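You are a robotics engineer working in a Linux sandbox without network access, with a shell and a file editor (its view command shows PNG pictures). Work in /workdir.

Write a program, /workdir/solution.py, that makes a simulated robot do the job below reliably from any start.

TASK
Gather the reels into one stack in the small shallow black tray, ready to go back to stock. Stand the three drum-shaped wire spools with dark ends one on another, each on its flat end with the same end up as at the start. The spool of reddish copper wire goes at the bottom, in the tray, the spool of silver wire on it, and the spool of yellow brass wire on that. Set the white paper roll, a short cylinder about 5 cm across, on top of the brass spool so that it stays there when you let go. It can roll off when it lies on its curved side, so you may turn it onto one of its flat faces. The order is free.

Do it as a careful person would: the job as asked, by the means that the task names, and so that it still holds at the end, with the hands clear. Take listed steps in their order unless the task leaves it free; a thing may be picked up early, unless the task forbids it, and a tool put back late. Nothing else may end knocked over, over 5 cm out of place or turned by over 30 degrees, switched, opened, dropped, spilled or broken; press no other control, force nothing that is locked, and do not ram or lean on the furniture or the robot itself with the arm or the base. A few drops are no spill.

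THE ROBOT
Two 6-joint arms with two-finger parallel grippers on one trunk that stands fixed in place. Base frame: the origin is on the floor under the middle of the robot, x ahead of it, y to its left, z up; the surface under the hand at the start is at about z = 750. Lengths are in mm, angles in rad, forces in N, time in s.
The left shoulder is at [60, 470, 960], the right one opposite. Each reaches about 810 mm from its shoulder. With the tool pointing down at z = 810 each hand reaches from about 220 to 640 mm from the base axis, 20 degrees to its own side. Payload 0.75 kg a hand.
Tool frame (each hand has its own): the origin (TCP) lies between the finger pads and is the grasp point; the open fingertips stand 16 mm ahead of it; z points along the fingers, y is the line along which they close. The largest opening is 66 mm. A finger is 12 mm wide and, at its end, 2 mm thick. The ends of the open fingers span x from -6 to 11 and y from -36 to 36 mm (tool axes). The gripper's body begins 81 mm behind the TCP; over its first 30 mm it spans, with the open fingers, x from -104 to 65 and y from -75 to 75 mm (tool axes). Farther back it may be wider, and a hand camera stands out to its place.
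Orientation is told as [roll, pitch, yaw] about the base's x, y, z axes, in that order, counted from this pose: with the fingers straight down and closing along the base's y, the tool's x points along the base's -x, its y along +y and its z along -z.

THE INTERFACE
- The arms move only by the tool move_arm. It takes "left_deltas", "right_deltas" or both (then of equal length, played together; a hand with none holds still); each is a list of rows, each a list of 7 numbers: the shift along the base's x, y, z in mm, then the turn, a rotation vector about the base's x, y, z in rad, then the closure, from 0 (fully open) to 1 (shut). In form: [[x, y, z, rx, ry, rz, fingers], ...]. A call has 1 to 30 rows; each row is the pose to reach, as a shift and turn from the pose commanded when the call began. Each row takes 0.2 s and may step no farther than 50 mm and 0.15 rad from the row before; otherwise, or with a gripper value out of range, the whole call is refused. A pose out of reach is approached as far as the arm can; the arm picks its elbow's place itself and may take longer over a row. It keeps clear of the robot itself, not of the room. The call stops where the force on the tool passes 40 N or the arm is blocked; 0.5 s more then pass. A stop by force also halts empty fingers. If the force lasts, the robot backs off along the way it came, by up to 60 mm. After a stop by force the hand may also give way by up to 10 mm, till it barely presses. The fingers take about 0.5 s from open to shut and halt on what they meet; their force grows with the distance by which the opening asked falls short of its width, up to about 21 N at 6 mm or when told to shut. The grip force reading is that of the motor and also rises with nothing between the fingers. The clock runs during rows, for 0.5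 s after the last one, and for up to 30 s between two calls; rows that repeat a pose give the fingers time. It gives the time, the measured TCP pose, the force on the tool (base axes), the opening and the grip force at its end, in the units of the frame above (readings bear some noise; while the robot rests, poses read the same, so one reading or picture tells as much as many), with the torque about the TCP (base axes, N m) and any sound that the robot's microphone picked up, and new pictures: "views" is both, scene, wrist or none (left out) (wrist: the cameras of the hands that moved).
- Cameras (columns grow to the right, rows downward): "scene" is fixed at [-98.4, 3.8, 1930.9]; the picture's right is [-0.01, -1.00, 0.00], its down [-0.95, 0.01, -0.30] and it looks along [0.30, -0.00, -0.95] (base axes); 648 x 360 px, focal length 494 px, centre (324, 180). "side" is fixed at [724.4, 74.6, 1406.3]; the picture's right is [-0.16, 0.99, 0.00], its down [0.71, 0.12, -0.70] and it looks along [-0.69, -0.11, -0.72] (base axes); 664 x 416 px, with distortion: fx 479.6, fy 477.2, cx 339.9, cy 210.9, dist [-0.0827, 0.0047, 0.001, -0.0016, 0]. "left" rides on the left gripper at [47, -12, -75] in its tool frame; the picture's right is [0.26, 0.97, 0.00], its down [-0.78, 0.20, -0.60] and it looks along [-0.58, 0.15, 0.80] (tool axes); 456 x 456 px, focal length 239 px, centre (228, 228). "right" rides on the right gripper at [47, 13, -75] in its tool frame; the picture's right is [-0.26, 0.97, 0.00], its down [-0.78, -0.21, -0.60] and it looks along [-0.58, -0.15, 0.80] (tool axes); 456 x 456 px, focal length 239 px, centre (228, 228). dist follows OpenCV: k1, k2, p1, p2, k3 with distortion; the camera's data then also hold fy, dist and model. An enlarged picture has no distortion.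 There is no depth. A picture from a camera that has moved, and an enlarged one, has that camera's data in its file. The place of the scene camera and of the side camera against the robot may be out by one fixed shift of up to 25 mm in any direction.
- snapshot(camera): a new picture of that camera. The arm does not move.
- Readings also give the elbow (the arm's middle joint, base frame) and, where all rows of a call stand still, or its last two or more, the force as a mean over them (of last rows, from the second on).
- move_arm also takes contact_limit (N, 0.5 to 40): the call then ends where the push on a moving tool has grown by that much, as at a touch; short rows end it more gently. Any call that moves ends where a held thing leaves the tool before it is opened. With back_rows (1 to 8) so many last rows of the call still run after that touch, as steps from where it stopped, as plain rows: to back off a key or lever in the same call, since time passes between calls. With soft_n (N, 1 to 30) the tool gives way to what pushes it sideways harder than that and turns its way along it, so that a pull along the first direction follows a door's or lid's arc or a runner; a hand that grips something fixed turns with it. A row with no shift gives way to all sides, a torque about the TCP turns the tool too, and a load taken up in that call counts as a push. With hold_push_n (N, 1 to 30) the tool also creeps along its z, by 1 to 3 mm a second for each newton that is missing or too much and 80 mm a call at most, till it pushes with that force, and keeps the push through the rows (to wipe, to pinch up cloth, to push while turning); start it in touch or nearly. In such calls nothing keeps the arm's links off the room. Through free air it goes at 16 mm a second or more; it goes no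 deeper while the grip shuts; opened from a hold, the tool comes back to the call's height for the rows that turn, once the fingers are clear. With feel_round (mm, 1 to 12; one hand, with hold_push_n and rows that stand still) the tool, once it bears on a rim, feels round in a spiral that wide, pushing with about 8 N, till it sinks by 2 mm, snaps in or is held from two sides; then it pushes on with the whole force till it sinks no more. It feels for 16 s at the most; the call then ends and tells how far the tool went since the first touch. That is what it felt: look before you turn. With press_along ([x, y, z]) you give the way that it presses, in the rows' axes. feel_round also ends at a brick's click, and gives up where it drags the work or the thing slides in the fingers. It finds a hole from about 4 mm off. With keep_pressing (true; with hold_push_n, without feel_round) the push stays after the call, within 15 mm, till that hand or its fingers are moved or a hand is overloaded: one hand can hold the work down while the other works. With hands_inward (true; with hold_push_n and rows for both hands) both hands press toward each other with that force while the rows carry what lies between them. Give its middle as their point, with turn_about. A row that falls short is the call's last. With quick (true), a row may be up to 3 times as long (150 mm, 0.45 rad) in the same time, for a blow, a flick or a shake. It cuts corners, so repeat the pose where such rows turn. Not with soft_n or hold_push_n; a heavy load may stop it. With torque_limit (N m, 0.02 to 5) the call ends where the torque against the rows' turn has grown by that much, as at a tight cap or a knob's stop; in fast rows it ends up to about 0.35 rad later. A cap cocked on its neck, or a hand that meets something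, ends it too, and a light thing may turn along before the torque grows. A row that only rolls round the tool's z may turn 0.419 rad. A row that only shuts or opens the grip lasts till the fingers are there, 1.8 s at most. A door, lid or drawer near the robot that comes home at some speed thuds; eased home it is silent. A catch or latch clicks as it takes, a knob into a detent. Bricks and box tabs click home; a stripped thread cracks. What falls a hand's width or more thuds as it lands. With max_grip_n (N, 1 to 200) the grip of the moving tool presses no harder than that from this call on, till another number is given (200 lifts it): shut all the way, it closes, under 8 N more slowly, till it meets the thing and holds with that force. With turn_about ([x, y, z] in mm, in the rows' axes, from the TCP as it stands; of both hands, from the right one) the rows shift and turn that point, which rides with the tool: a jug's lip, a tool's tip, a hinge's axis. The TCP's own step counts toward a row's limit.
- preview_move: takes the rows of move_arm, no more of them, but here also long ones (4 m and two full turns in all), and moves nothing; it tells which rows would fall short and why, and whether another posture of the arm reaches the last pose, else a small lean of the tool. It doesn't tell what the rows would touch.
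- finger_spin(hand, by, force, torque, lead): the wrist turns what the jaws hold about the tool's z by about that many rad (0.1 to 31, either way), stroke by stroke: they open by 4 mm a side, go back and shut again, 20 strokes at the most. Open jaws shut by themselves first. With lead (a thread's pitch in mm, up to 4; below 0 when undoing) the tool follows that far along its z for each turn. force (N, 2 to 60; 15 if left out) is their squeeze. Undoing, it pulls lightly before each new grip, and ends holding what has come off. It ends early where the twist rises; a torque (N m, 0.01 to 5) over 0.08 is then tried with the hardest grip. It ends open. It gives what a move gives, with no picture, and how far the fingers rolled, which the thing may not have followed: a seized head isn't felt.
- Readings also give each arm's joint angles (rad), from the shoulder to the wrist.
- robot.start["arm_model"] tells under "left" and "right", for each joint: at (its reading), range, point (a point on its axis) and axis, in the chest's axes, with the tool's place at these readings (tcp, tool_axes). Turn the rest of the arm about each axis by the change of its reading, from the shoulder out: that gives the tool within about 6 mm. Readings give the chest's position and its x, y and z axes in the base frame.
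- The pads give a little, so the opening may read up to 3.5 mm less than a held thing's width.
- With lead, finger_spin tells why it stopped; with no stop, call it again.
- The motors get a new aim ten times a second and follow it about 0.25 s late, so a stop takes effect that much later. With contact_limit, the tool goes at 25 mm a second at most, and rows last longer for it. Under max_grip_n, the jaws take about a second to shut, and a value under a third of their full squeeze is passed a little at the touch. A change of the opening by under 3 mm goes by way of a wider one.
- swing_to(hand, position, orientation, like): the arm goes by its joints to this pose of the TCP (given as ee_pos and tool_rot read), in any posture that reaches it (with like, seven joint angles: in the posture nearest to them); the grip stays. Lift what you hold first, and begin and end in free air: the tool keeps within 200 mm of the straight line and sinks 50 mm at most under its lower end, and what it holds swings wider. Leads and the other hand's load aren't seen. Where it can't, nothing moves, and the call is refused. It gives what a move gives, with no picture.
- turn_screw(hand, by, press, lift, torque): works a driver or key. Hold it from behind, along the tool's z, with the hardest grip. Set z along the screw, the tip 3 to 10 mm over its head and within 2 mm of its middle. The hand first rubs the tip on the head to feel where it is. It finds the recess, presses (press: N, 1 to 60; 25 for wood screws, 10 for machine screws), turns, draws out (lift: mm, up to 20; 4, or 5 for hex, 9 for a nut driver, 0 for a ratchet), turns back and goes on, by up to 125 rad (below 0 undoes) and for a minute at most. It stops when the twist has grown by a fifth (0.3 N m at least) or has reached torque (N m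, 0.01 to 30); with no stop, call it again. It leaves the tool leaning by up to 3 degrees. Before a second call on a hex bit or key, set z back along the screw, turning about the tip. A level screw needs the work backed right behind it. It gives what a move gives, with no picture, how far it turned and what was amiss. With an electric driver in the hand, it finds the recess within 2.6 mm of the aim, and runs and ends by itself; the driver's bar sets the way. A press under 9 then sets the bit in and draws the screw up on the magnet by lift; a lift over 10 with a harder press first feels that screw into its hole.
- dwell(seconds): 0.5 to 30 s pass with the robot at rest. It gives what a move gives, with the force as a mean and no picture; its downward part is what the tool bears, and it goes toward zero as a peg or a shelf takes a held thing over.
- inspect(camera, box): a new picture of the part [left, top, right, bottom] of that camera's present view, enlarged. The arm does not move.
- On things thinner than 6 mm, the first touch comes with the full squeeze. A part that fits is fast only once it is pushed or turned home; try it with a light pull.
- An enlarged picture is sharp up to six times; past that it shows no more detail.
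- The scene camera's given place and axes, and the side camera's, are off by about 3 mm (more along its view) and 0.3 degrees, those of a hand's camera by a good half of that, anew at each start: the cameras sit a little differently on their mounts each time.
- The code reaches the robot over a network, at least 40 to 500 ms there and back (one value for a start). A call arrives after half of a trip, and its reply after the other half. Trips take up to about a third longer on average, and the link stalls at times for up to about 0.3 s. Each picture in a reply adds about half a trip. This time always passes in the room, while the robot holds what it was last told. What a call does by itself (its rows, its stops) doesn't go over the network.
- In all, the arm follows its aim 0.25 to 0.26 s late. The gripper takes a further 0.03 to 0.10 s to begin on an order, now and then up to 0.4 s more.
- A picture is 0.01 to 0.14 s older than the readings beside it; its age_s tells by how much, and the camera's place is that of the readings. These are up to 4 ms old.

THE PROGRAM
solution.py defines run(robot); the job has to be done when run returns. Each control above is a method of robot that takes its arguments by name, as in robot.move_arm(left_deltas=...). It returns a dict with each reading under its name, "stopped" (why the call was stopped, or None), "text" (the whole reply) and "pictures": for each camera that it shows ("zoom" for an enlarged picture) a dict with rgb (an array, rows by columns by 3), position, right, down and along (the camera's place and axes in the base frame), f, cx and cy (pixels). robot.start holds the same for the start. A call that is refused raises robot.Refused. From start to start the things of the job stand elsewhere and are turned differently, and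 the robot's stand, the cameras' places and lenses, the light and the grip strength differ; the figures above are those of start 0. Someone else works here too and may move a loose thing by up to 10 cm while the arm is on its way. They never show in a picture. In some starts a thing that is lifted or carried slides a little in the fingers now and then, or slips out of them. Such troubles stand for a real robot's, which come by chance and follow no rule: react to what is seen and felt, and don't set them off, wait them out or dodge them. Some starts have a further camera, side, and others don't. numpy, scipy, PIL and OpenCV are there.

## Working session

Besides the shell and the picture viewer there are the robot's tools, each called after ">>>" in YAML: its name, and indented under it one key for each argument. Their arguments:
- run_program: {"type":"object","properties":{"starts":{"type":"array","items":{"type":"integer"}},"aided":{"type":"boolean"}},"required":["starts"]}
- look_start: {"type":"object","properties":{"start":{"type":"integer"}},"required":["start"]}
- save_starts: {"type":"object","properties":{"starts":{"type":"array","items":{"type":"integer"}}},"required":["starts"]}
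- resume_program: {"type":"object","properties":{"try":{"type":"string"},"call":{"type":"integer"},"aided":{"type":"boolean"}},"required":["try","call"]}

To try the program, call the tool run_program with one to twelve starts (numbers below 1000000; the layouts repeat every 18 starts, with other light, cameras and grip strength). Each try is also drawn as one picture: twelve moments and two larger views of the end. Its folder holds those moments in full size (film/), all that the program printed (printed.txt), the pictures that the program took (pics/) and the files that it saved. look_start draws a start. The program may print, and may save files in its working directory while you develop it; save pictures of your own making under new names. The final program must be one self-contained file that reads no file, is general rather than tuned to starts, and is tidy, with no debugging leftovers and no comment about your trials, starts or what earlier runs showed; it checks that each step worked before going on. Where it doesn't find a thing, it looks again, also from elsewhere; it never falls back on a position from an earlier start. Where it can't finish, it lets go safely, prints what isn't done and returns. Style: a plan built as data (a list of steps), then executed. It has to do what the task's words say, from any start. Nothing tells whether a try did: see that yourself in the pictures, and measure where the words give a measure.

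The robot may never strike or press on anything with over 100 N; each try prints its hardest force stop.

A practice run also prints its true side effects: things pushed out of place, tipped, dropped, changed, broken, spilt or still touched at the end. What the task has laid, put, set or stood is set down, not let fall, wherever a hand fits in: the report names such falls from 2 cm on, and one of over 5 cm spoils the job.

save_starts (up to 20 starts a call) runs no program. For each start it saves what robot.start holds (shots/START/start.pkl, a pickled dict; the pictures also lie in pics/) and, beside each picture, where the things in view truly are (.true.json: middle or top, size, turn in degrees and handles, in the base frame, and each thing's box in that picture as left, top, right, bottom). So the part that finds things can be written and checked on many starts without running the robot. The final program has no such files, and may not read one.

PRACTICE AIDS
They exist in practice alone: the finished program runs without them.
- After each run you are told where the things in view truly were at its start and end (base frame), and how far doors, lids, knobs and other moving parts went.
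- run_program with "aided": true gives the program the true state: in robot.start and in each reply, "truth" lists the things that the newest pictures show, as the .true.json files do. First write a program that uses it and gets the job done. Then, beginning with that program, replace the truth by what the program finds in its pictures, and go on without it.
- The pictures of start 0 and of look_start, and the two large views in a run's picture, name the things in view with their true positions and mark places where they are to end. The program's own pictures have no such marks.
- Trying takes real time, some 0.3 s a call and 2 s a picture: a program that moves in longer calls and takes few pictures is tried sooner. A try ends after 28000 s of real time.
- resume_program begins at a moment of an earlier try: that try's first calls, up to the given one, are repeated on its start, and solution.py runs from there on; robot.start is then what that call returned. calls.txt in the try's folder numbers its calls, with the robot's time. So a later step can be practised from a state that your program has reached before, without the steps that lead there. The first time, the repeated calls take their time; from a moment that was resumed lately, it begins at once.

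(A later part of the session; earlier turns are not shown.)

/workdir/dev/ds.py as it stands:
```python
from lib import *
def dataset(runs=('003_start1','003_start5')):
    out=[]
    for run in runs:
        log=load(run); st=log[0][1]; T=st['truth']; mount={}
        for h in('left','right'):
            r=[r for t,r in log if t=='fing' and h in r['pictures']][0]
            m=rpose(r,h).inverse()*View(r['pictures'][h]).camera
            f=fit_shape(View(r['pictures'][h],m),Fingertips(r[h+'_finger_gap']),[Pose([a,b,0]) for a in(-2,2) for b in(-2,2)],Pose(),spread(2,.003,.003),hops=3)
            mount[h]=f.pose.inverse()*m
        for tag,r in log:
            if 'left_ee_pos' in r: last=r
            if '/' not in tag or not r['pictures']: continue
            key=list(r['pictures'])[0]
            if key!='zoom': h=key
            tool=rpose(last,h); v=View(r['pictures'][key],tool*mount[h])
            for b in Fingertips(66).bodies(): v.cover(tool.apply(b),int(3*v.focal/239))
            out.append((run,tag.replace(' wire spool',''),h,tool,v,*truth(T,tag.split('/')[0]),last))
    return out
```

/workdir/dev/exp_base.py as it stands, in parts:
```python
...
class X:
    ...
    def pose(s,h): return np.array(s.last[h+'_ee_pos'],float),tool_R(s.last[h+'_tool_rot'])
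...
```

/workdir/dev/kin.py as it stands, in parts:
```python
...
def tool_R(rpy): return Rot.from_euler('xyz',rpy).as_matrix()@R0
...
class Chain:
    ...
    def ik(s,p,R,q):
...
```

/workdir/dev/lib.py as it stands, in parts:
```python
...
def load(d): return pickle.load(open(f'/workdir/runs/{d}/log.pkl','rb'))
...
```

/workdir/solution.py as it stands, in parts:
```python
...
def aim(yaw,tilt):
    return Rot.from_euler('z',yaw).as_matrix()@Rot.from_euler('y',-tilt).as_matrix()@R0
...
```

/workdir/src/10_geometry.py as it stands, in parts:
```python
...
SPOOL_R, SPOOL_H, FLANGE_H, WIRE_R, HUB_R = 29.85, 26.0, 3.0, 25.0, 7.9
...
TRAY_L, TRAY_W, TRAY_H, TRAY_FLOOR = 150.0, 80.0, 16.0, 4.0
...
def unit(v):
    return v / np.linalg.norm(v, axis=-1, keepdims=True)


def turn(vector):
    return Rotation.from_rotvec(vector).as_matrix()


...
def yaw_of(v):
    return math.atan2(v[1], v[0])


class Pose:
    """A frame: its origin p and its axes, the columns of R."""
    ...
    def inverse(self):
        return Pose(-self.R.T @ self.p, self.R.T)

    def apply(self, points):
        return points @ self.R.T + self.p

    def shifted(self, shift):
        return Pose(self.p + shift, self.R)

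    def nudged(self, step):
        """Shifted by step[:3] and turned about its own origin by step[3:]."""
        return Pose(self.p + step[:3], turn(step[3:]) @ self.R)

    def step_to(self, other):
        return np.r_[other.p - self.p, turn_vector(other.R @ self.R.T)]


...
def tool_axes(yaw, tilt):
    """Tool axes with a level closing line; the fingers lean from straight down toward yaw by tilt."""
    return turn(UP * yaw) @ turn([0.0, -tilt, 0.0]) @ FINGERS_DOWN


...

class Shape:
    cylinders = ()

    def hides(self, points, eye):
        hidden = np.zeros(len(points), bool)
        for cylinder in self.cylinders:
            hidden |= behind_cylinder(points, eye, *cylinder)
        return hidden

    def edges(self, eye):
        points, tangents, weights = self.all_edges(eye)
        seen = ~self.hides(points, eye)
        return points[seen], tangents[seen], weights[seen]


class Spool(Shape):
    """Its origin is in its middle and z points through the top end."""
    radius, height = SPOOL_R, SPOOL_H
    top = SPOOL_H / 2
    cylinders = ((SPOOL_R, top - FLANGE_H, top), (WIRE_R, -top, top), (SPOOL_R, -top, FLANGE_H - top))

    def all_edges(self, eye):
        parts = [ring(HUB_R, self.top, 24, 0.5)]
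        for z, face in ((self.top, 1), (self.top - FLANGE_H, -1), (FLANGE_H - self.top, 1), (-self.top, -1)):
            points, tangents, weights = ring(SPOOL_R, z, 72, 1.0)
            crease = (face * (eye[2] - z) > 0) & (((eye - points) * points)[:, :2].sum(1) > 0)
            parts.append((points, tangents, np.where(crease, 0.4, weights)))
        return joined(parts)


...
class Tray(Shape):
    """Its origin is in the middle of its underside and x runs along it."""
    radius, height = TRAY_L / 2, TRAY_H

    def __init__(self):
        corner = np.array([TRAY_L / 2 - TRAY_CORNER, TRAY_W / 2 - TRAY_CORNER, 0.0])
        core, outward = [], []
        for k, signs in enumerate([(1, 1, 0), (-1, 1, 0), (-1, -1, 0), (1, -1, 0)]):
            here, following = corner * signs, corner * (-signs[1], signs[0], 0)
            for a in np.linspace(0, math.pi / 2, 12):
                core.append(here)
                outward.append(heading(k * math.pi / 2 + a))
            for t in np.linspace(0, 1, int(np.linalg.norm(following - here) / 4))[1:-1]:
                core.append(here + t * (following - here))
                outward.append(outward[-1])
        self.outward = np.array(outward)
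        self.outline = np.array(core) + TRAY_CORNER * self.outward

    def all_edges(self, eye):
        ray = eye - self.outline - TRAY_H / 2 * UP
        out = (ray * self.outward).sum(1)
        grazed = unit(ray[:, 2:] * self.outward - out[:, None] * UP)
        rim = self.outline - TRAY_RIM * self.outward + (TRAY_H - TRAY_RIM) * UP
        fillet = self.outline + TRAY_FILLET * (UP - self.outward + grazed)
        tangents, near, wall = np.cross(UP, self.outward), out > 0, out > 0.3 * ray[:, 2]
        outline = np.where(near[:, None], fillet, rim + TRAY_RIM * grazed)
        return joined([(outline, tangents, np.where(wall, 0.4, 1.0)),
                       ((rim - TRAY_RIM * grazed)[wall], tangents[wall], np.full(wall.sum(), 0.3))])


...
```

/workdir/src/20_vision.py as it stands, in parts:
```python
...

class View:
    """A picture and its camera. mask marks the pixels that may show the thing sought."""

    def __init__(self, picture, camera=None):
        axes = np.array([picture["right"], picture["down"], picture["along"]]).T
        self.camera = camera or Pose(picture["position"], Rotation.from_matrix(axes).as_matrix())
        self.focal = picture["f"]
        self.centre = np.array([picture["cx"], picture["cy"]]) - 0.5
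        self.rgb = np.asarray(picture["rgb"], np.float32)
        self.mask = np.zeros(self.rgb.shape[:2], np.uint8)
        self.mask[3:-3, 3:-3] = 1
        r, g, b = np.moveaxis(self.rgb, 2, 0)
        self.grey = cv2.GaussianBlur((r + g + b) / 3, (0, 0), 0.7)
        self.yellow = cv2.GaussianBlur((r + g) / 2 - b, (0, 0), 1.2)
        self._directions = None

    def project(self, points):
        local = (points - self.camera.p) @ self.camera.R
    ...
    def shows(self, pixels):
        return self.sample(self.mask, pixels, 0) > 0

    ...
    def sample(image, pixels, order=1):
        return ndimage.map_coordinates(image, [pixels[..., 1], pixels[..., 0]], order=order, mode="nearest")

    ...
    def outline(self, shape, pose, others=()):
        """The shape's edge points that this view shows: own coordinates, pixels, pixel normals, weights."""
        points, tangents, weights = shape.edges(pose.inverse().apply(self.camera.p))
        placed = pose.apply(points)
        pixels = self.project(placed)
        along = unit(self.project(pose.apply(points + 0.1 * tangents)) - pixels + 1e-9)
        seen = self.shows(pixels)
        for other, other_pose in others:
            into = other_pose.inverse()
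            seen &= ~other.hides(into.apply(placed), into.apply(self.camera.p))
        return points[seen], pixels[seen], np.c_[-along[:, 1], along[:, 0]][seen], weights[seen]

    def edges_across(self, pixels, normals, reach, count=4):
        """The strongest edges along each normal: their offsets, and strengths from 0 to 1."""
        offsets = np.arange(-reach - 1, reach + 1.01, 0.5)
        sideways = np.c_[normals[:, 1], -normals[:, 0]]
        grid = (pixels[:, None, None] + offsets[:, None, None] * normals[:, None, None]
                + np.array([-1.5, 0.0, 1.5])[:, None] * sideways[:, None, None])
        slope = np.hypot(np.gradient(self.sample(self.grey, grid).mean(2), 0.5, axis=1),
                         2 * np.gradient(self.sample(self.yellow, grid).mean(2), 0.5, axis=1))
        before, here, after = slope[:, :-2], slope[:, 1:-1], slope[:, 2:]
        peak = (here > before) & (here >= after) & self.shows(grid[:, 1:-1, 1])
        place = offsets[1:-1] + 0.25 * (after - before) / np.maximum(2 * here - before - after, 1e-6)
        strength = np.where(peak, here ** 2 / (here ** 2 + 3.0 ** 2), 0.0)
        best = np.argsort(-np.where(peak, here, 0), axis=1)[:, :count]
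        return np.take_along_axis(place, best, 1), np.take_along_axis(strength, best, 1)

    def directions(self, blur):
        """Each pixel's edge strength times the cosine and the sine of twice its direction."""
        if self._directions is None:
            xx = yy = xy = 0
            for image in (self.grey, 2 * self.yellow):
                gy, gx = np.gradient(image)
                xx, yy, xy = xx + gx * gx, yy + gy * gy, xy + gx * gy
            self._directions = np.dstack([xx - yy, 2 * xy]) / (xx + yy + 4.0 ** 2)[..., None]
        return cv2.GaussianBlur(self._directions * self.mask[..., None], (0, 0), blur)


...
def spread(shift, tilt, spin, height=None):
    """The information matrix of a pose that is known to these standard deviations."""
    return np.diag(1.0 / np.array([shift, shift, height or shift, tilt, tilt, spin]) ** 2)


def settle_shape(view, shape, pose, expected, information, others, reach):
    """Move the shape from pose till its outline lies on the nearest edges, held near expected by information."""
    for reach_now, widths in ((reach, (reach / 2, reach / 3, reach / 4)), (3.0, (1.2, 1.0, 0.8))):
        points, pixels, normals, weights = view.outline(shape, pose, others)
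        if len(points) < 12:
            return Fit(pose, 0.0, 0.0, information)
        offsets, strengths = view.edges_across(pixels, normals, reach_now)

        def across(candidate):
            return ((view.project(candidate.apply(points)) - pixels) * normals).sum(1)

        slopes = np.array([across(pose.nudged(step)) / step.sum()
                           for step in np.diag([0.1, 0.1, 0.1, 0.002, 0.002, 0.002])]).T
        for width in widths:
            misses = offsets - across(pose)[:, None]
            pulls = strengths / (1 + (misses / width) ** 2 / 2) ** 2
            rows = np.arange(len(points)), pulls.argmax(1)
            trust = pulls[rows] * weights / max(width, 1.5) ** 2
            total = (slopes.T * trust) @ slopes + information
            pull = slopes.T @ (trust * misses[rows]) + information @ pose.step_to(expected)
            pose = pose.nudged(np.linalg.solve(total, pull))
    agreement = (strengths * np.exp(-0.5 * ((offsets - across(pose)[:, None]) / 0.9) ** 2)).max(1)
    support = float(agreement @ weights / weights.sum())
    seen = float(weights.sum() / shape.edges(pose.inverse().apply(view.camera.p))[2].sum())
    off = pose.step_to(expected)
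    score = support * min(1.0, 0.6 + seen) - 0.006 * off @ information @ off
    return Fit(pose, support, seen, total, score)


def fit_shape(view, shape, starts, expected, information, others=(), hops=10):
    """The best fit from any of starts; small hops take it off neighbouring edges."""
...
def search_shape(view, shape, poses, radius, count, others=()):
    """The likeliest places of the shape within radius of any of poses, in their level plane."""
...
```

View /workdir/view/a.png

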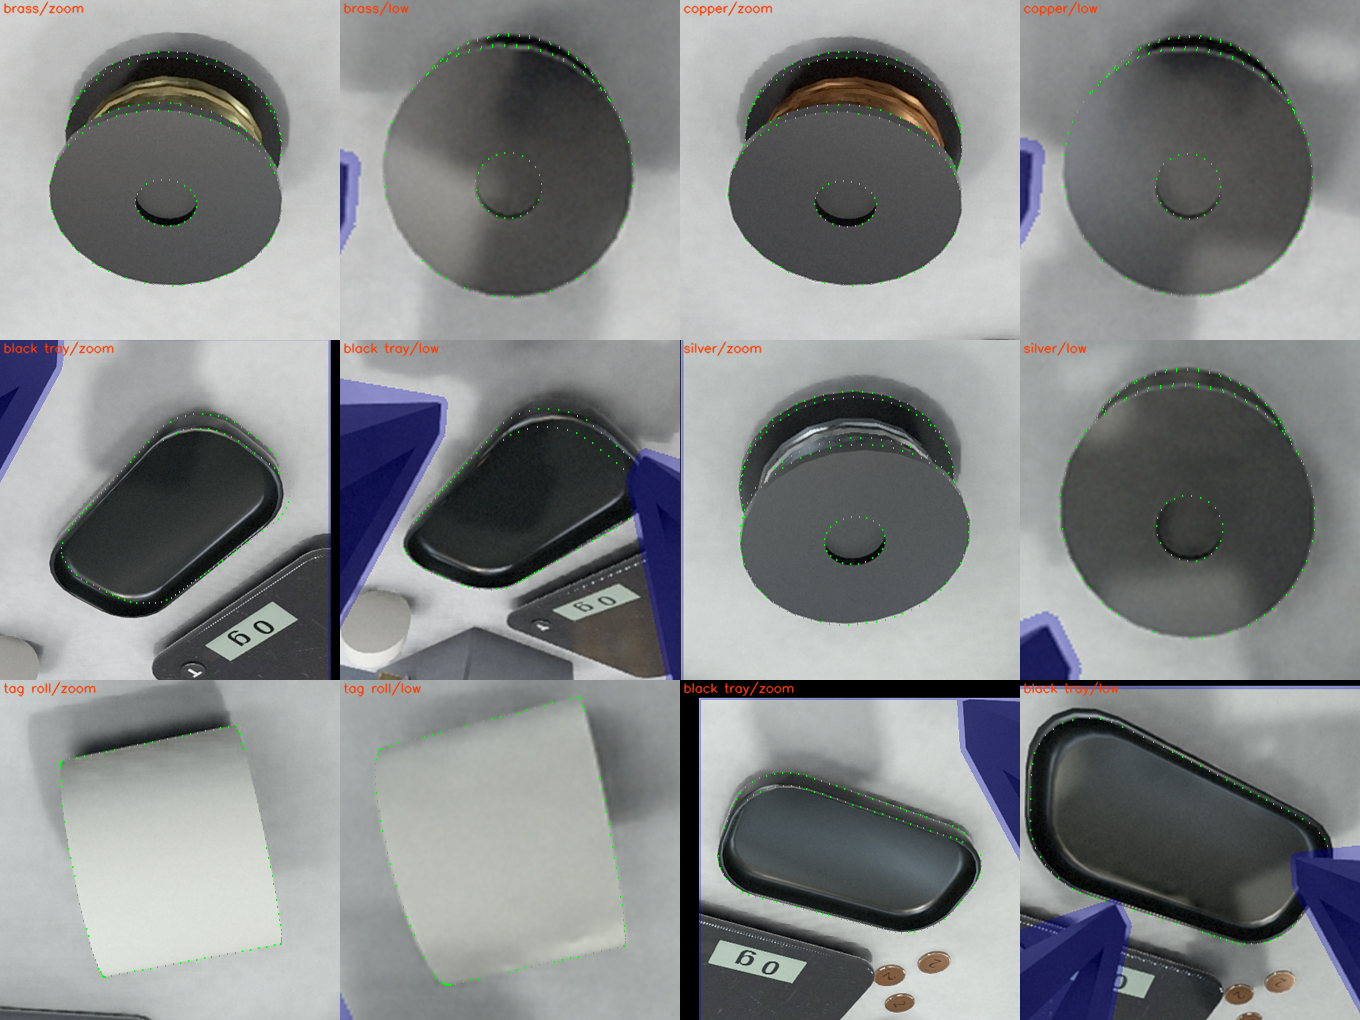

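```bash
cd /workdir/src; python3 - <<'E'
s=open('10_geometry.py').read()
s=s.replace('''class Shape:
    cylinders = ()
''','''class Shape:
    cylinders = ()
    darker = 0.0        # how surely its full-weight edges are darker inside than outside, on the bench
''')
s=s.replace('''    radius, height = SPOOL_R, SPOOL_H
''','''    radius, height, darker = SPOOL_R, SPOOL_H, 0.3
''').replace('''    radius, height = TRAY_L / 2, TRAY_H
''','''    radius, height, darker = TRAY_L / 2, TRAY_H, 0.9
''')
open('10_geometry.py','w').write(s)
s=open('20_vision.py').read()
s=s.replace('''        return points[seen], pixels[seen], np.c_[-along[:, 1], along[:, 0]][seen], weights[seen]
''','''        normals = np.c_[-along[:, 1], along[:, 0]]
        normals *= np.where(((pixels - self.project(pose.p)) * normals).sum(1) < 0, -1, 1)[:, None]
        return points[seen], pixels[seen], normals[seen], weights[seen]
''')
a=s.index('    def edges_across'); b=s.index('    def directions')
s=s[:a]+'''    def edges_across(self, pixels, normals, reach, darker, count=4):
        """The strongest edges along each outward normal: their offsets, and strengths from 0 to 1."""
        offsets = np.arange(-reach - 1, reach + 1.01, 0.5)
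        sideways = np.c_[normals[:, 1], -normals[:, 0]]
        grid = (pixels[:, None, None] + offsets[:, None, None] * normals[:, None, None]
                + np.array([-1.5, 0.0, 1.5])[:, None] * sideways[:, None, None])
        grey = self.sample(self.grey, grid).mean(2)
        rise = np.gradient(grey, 0.5, axis=1)
        slope = np.hypot(rise, 2 * np.gradient(self.sample(self.yellow, grid).mean(2), 0.5, axis=1))
        strength = slope ** 2 / (slope ** 2 + 3.0 ** 2)
        onto_bench = (rise > 0) * np.clip(np.roll(grey, -2, axis=1) / (0.5 * self.bright), 0, 1) ** 2
        strength *= 1 - darker[:, None] * (1 - onto_bench)
        slope = slope * (grey + 20) ** LIN
        before, here, after = slope[:, :-2], slope[:, 1:-1], slope[:, 2:]
        peak = (here > before) & (here >= after) & self.shows(grid[:, 1:-1, 1])
        place = offsets[1:-1] + 0.25 * (after - before) / np.maximum(2 * here - before - after, 1e-6)
        strength = strength[:, 1:-1] * peak
        best = np.argsort(-strength, axis=1)[:, :count]
        return np.take_along_axis(place, best, 1), np.take_along_axis(strength, best, 1)

'''+s[b:]
s=s.replace('''        self._directions = None

    def project''','''        self.bright = np.percentile(self.grey[::4, ::4], 85)
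        self._directions = None

    def project''')
s=s.replace("view.edges_across(pixels, normals, reach_now)","view.edges_across(pixels, normals, reach_now, shape.darker * (weights == 1))")
s=s.replace("class View:","LIN = 0.0\n\n\nclass View:")
open('20_vision.py','w').write(s)
E
cd ../dev; cat > an11.py <<'E'
from ds import *
import lib
D=dataset()
for lin in (0,.6,1.2):
    lib.LIN=lin; res={}; sup={}
    for k,(run,tag,h,tool,v,shape,P,r) in enumerate(D):
        if 'obl' not in tag and 'zoom' not in tag: continue
        f=fit_shape(v,shape,search_shape(v,shape,[P.shifted([0,0,dz]) for dz in(-8,0,8)],35,3),P,spread(15,.05,.06,8))
        res[run,h,tag]=(v.camera.inverse().apply(f.pose.p),f.support)
    print('LIN',lin)
    for (run,h,tag),(c,s) in res.items():
        if 'obl' in tag:
            z,s2=res[run,h,tag.replace('obl','zoom')]; print('   ',h[0],tag[:6],'range diff %.1f'%(np.linalg.norm(c)-np.linalg.norm(z)),'lat',((c/c[2]-z/z[2])*c[2])[:2],'%.2f %.2f'%(s,s2),end=' |' if h=='left' else '\n')
E
python3 an11.py
```

```text
LIN 0
    l brass/ range diff 0.6 lat [ 0.4 -3.8] 0.81 0.79 |    l copper range diff 3.4 lat [-5.7 -1.4] 0.78 0.75 |    l black  range diff 2.3 lat [5.3 0.9] 0.95 0.85 |    r silver range diff 5.5 lat [ 5.1 -1.2] 0.81 0.81
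    r tag ro range diff -1.0 lat [-5.1 -0.9] 0.84 0.89
    r black  range diff 10.0 lat [6.4 2.4] 0.83 0.85
    l brass/ range diff 2.0 lat [-0.4 -1.4] 0.82 0.80 |    l copper range diff 2.8 lat [-1.5 -0.5] 0.82 0.80 |    l black  range diff -2.1 lat [ 1.8 -2. ] 0.94 0.78 |    r silver range diff 2.8 lat [ 1.7 -1.1] 0.80 0.53
    r tag ro range diff 0.4 lat [-2.2  0.2] 0.87 0.89
    r black  range diff 1.7 lat [ 1.3 -0.2] 0.91 0.83
LIN 0.6
    l brass/ range diff -0.9 lat [ 0.4 -3.7] 0.81 0.80 |    l copper range diff 1.5 lat [-5.6 -1.4] 0.78 0.75 |    l black  range diff 1.5 lat [5.3 1. ] 0.95 0.86 |    r silver range diff 3.5 lat [ 5.1 -1.2] 0.81 0.81
    r tag ro range diff -0.9 lat [-5.1 -0.9] 0.84 0.89
    r black  range diff 5.4 lat [4.1 1. ] 0.92 0.85
    l brass/ range diff 0.4 lat [-0.4 -1.5] 0.81 0.80 |    l copper range diff 0.8 lat [-1.5 -0.5] 0.83 0.81 |    l black  range diff -2.8 lat [ 1.7 -1.9] 0.95 0.78 |    r silver range diff 1.2 lat [ 1.7 -1.1] 0.81 0.52
    r tag ro range diff 0.5 lat [-2.3  0.2] 0.87 0.90
    r black  range diff 1.3 lat [ 1.3 -0.3] 0.91 0.84
LIN 1.2
    l brass/ range diff -2.1 lat [ 0.4 -3.7] 0.80 0.80 |    l copper range diff 0.1 lat [-5.6 -1.4] 0.77 0.75 |    l black  range diff 1.0 lat [5.2 1.1] 0.95 0.86 |    r silver range diff 2.1 lat [ 5.  -1.2] 0.81 0.81
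    r tag ro range diff -0.8 lat [-5. -1.] 0.83 0.89
    r black  range diff 4.7 lat [4.2 1. ] 0.92 0.85
    l brass/ range diff -0.8 lat [-0.4 -1.5] 0.81 0.80 |    l copper range diff -0.6 lat [-1.5 -0.5] 0.82 0.81 |    l black  range diff -3.6 lat [ 1.7 -1.8] 0.96 0.78 |    r silver range diff -0.1 lat [ 1.7 -1.1] 0.81 0.52
    r tag ro range diff 0.6 lat [-2.3  0.1] 0.86 0.90
    r black  range diff 1.4 lat [ 1.2 -0.3] 0.92 0.82
```

```bash
cd /workdir/src; sed -i 's/ \*\* LIN$/ ** 1.2/; /^LIN = 0.0$/,+2d' 20_vision.py; cd ../dev; cat > an12.py <<'E'
import pickle,sys
from kin import *
np.set_printoptions(suppress=True,linewidth=200,precision=1)
import matplotlib; matplotlib.use('Agg'); import matplotlib.pyplot as plt
E
python3 -c "import matplotlib" 2>&1; cat > an12.py <<'E'
import pickle,sys
from kin import *
np.set_printoptions(suppress=True,linewidth=200,precision=1)
for run in ('003_start1','003_start5'):
    log=pickle.load(open(f'../runs/{run}/log.pkl','rb')); st=log[0][1]
    for h in('left','right'):
        ch=Chain(st,h); qp=ch.at; L=[];M=[];Q=[]; pc=None
        print(run,h,'start rot',st[h+'_tool_rot'],st[h+'_force'])
        for tag,r in log[1:]:
            if h+'_ee_pos' not in r: continue
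            q=np.array(r[h+'_joint angles'])[ch.use]
            qm=ch.ik(np.array(r[h+'_ee_pos']),tool_R(r[h+'_tool_rot']),q); qc=ch.ik(*r['cmd'][h],q)
            if np.abs(qm-qp).max()>.02 and abs(q[4])>.3: L.append(qc-qm); M.append(qm-qp); Q.append(qm)
            qp=qm
        L=np.array(L)*1000;M=np.array(M);Q=np.array(Q)
        for j in range(6):
            a=L[M[:,j]>.02,j]; b=L[M[:,j]<-.02,j]
            print('  j',j+1,'+',np.sort(a).round().astype(int),' -',np.sort(b).round().astype(int))
E
python3 an12.py
```

```text
Traceback (most recent call last):
  File "<string>", line 1, in <module>
    import matplotlib
ModuleNotFoundError: No module named 'matplotlib'
003_start1 left start rot [0.01, 0.007, 0.0] [-0.8, 0.1, -1.2]
  j 1 + [13 14]  - [ 4  6  9 11]
  j 2 + [16 16 19 20 22 23 29 33 34]  - [-33 -33 -21 -21 -20 -18  -9  -3]
  j 3 + [-7  1  1  3  3  6  7  7 15 24]  - [-33 -27 -25 -15 -13]
  j 4 + [-49]  - [-4  1]
  j 5 + [-22 -17  -9  -8  -3  -2  -2  12  16]  - [-28 -21 -20 -20 -19 -18 -17 -15 -14 -13]
  j 6 + [ 7 12 17]  - [ 7  9 11 15 19 59]
003_start1 right start rot [-0.01, 0.005, 0.001] [-0.7, -0.1, -0.1]
  j 1 + [ 5  9 18]  - [-6 -3  8 14]
  j 2 + [ 5 11 13 18 19 21 21 24 24 28 29 33]  - [-35 -34 -19 -17 -17 -16 -15   1   3  11]
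  j 3 + [-15  -6  -1   2   3   7   8  12  14  17  21  23]  - [-36 -26 -19 -17 -13 -11 -11  -6]
  j 4 + []  - [-8 -1  1]
  j 5 + [-16  -8  -7  -4   0   2   7   8  21]  - [-41 -33 -30 -23 -22 -18 -18 -17 -13 -11 -10 -10]
  j 6 + [ 5  7 10 17 25]  - [-1  4  5  6  9 14 26]
003_start5 left start rot [0.009, 0.009, 0.0] [0.2, -1.1, 0.2]
  j 1 + [ 13 103]  - [  5   8 118 120]
  j 2 + [-20   7  16  17  19  24  25  27  27]  - [-41 -33 -31 -29 -23 -18 -16 -13  99 304]
  j 3 + [-605 -236  -90  -25  -18    4    5    6    6   16   16]  - [-43 -43 -34 -29 -11  -7  47]
  j 4 + [39]  - [-6 -4 55 61]
  j 5 + [-212 -207 -164  -13   -7   -5   -4   13   15   25]  - [-316 -147  -27  -20  -20  -20  -13    4   22]
  j 6 + [10 16 82]  - [  2   3  18  28  42 111 114]
003_start5 right start rot [-0.007, 0.007, 0.0] [0.1, 0.0, 0.1]
  j 1 + [11 14 15]  - [3 3 4 5]
  j 2 + [ 3  7 10 11 12 12 12 12 14 15 19]  - [-40 -36 -25 -24 -24 -24 -23 -22 -13 -11]
  j 3 + [-12  -3   1   4   6   7   8  10  11  11  12  17  17]  - [-30 -28 -23 -22 -18   0]
  j 4 + [-41]  - [-11   0]
  j 5 + [-12 -11  -9   3   4   7   8  10  14  19]  - [-23 -23 -22 -21 -16 -15 -12 -11  -9  -5]
  j 6 + [10 11 14 17 19]  - [ 5  6  9 10 11 11 39 49]
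```

```bash
cd /workdir/src; cat > 30_arm.py <<'E'


# -------------------------------------------------------------------- arms

LEVER = np.array([1, 1, 1, 200, 200, 200.0])                    # weighs turns against shifts
STICTION = np.array([3.5, 16.0, 9.5, 2.5, 5.0, 3.5]) / 1000     # how far each joint trails its aim


def damped_solve(jacobian, step, damping):
    weighted = jacobian.T * LEVER ** 2
    return np.linalg.solve(weighted @ jacobian + damping ** 2 * np.eye(6), weighted @ step)


class Chain:
    """The kinematics of one arm, in the base frame."""

    def __init__(self, start, side):
        model = start["arm_model"][side]
        chest = Pose(start["chest position"], np.array(start["chest axes"]).T)
        self.used = [i for i, axis in enumerate(model["axis"]) if np.linalg.norm(axis) > 0.5]
        self.at = np.array(model["at"])[self.used]
        self.limits = np.array(model["range"])[self.used]
        self.points = chest.apply(np.array(model["point"])[self.used])
        self.axes = unit(np.array(model["axis"])[self.used] @ chest.R.T)
        self.tool = chest * Pose(model["tcp"], Rotation.from_matrix(np.array(model["tool_axes"]).T).as_matrix())
        self.shoulder = self.points[1]

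    def forward(self, q):
        """The tool's pose and the Jacobian."""
        link, axes, points = Pose(), [], []
        for axis, point, spin in zip(self.axes, self.points, turn(self.axes * (q - self.at)[:, None])):
            axes.append(link.R @ axis)
            points.append(link.apply(point))
            link = link * Pose(point - spin @ point, spin)
        tool = link * self.tool
        return tool, np.c_[np.cross(axes, tool.p - np.array(points)), axes].T

    def inverse(self, goal, q, rounds=30):
        """Joint angles near q for the goal, and how far they miss it."""
        for _ in range(rounds):
            tool, jacobian = self.forward(q)
            step = tool.step_to(goal)
            miss = np.linalg.norm(step * LEVER)
            if miss < 0.02:
                break
            change = damped_solve(jacobian, step, 2.0 + 0.3 * miss)
            q = q + change * min(1.0, 0.4 / np.abs(change).max())
        return q, miss


class Arm:
    """Moves one hand along straight lines, leading each joint by the friction that holds it back."""

    def __init__(self, robot, side):
        self.robot, self.side = robot, side
        self.chain = Chain(robot.start, side)
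        self.offsets = np.zeros(6)      # true joint angles less their readings
        self.sag = np.zeros(6)          # the middle of each joint's dead band
        self.closure = 0.0
        self.take(robot.start)
        self.aim = self.read

    def take(self, reply):
        side = self.side
        axes = Rotation.from_euler("xyz", reply[side + "_tool_rot"]).as_matrix() @ FINGERS_DOWN
        self.read = Pose(reply[side + "_ee_pos"], axes)
        self.q = self.chain.inverse(self.read, np.array(reply[side + "_joint angles"])[self.chain.used], 3)[0]
        self.jacobian = self.chain.forward(self.q)[1]
        self.gap, self.force = reply[side + "_finger_gap"], np.array(reply[side + "_force"])

    @property
    def pose(self):
        """The best estimate of where the tool truly is."""
        return self.read.nudged(self.jacobian @ self.offsets)

    def send(self, aims, **options):
        rows = [[*map(float, self.aim.step_to(aim)), self.closure] for aim in aims]
        reply = self.robot.move_arm(**{self.side + "_deltas": rows}, **options)
        self.take(reply)
        self.aim = self.read.nudged(self.jacobian @ self.sag) if reply["stopped"] else aims[-1]
        return reply

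    def move(self, goal, pace=25.0, rest=2, free=True, **options):
        """Go straight to the goal, pace mm a row. free says that nothing is expected in the way."""
        start, q, q_start = self.pose, self.q, self.q
        step = start.step_to(goal)
        count = max(1, math.ceil(np.linalg.norm(step[:3]) / pace), math.ceil(np.linalg.norm(step[3:]) / 0.1))
        aims, jacobian = [], self.jacobian
        for k in range(1, count + 1):
            true_pose, before = start.nudged(step * k / count), q
            q = self.chain.inverse(true_pose, q + self.offsets, 8)[0] - self.offsets
            jacobian = self.chain.forward(q)[1]
            way = np.clip((q - before) * count / 0.0008, -1, 1)
            aims.append(true_pose.nudged(jacobian @ (self.sag + way * STICTION - self.offsets)))
        aims = spaced([self.aim] + aims)
        while len(aims) + rest > 30:
            reply = self.send(aims[:20], **options)
            if reply["stopped"]:
                return reply
            aims = aims[20:]
        reply = self.send(aims + aims[-1:] * rest, **options)
        if free and not reply["stopped"]:
            lag = damped_solve(self.jacobian, self.read.step_to(self.aim), 15.0)
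            slid = (self.q - q_start) * way > 0.002
            self.sag = lag - np.where(slid, way * STICTION, np.clip(lag - self.sag, -STICTION, STICTION))
        return reply


def spaced(aims):
    """The aims after the first, with more put in where a step would be too long for one row."""
    rows = []
    for before, after in zip(aims, aims[1:]):
        step = before.step_to(after)
        count = math.ceil(max(np.linalg.norm(step[:3]) / 48, np.linalg.norm(step[3:]) / 0.14, 1))
        rows += [before.nudged(step * k / count) for k in range(1, count + 1)]
    return rows
E
cd ..; cat > dev/mk.sh <<'E'
#!/bin/bash
# mk.sh [extra files]: solution.py from the sources
cd /workdir; cat src/[0-9]*.py "$@" > solution.py; python3 -m py_compile solution.py && wc -l solution.py
E
chmod +x dev/mk.sh; cat > dev/x_move.py <<'E'

def run(robot):
    import pickle
    out=open('out.txt','w'); log=[]
    rng=np.random.default_rng(1)
    for side,sg in(('left',1),('right',-1)):
        arm=Arm(robot,side)
        if side=='right': arm.take(robot.dwell(seconds=.5))
        for c in ([330,sg*150,850],[400,sg*20,860]):
            c=np.array(c,float); R=tool_axes(yaw_of(c-arm.chain.shoulder),0.1)
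            goals=[c+[0,0,40],c]+[c+rng.normal(size=3)*s for s in (2,2,2,4,4,8)]+[c+[0,0,20],c+[0,0,-10],c+[0,0,30]]
            for g in goals:
                G=Pose(g,R); line='%s d %s:'%(side[0],np.round(g-arm.pose.p,1))
                for it in range(3):
                    q0=arm.q; qg=arm.chain.inverse(G,arm.q)[0]; lag0=damped_solve(arm.jacobian,arm.read.step_to(arm.aim),15.); sag0=arm.sag
                    r=arm.move(G); e=G.step_to(arm.pose)
                    line+=' | %s %.1f'%(np.round(e[:3],1),np.degrees(np.linalg.norm(e[3:])))
                    q1=arm.q
                    if it==2: arm.take(robot.dwell(seconds=1)); line+=' creep %s'%np.round(G.step_to(arm.pose)[:3]-e[:3],1)
                    log.append((side,q0,qg,q1,lag0,damped_solve(arm.jacobian,arm.read.step_to(arm.aim),15.),sag0,it))
                print(line,file=out)
        arm.move(Pose([330,sg*380,1000],tool_axes(-sg*.5,0)))
    pickle.dump(log,open('mv.pkl','wb'))
    arm=Arm(robot,'right'); arm.take(robot.dwell(seconds=.5)); arm.aim=arm.read
    def pv(ps,R):
        r=robot.preview_move(right_deltas=[[*map(float,arm.aim.step_to(Pose(p,R))),0] for p in ps]); print(ps[-1],r['text'][:140],file=out)
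    pv([[120,-50,950]]+[[120,-50,z] for z in range(880,839,-2)],tool_axes(0,0))
    pv([[300,-50,830]]+[[x,-50,830] for x in range(230,179,-2)],tool_axes(0,-.8))
    out.close()
E
dev/mk.sh dev/x_move.py
```

```text
535 solution.py
```

>>> run_program:
  starts: [2]

```text
start 2: the program ran to its end; ended at 243 s after 182 calls; force stops 0; side effects: none; picture: runs/004_start2/film.png
truly, at the start (base frame, mm): copper wire spool middle [252.0, 67.0, 763.0], turned -48.0 degrees; black tray top [385.0, 30.0, 754.0], turned 86.0 degrees; silver wire spool middle [273.0, -104.0, 763.0], turned 119.0 degrees; brass wire spool middle [335.0, 239.0, 763.0], turned -56.0 degrees; tag roll middle [376.0, -126.0, 775.0], turned 91.0 degrees; box lid middle [545.0, 315.0, 797.0], turned -90.0 degrees; malachite wrapped pendant middle [470.0, 265.0, 754.0], turned -90.0 degrees; gift box middle [545.0, 315.0, 773.0], turned -90.0 degrees; rose quartz wrapped pendant middle [470.0, 380.0, 754.0], turned -90.0 degrees; garnet wrapped pendant middle [476.0, 409.0, 754.0], turned -90.0 degrees; water jug middle [560.0, 465.0, 822.0], turned 110.0 degrees; black tray middle [385.0, 30.0, 758.0], turned 86.0 degrees; order card middle [605.0, 165.0, 751.0], turned -90.0 degrees; coin middle [472.0, 38.0, 751.0], turned -90.0 degrees; print key of the tag printer middle [710.0, 297.0, 831.0], slid to -0.0 (shut 0.0, open 2.0); rubber stamp middle [585.0, 55.0, 789.0], turned 0.0 degrees
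truly, at the end (base frame, mm): copper wire spool middle [252.0, 67.0, 763.0], turned -48.0 degrees; black tray top [385.0, 30.0, 754.0], turned 86.0 degrees; silver wire spool middle [273.0, -104.0, 763.0], turned 119.0 degrees; brass wire spool middle [335.0, 239.0, 763.0], turned -56.0 degrees; tag roll middle [376.0, -126.0, 775.0], turned 91.0 degrees; cash box key middle [491.0, -359.0, 796.0], turned to 0.0 degrees (shut 0.0, open 90.0); lid of the cash box middle [562.0, -355.0, 828.0], turned to -0.0 degrees (shut 0.0, open 100.0); rose quartz wrapped pendant middle [470.0, 380.0, 754.0], turned -90.0 degrees; garnet wrapped pendant middle [476.0, 409.0, 754.0], turned -90.0 degrees; water jug middle [560.0, 465.0, 822.0], turned 110.0 degrees; box lid middle [545.0, 315.0, 797.0], turned -90.0 degrees; malachite wrapped pendant middle [470.0, 265.0, 754.0], turned -90.0 degrees; turquoise wrapped pendant middle [472.0, 528.0, 754.0], turned -90.0 degrees; gift box middle [545.0, 315.0, 773.0], turned -90.0 degrees; cash box middle [558.0, -355.0, 777.0], turned -90.0 degrees; jewellery brush middle [490.0, 610.0, 767.0], turned -90.0 degrees
truly, parts that move: print key of the tag printer slides from 0 (shut) to 2 (open) mm: -0 at the start, -0 to -0 on the way, -0 at the end; bench scale tare button slides from 0 (shut) to 2 (open) mm: -0 at the start, -0 to -0 on the way, -0 at the end; turntable switch turns from -12 (shut) to 12 (open) degrees: -12 at the start, -12 to -12 on the way, -12 at the end; lid of the cash box turns from 0 (shut) to 100 (open) degrees: -0 at the start, -0 to -0 on the way, -0 at the end; cash box key turns from 0 (shut) to 90 (open) degrees: 0 at the start, 0 to 0 on the way, 0 at the end
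```

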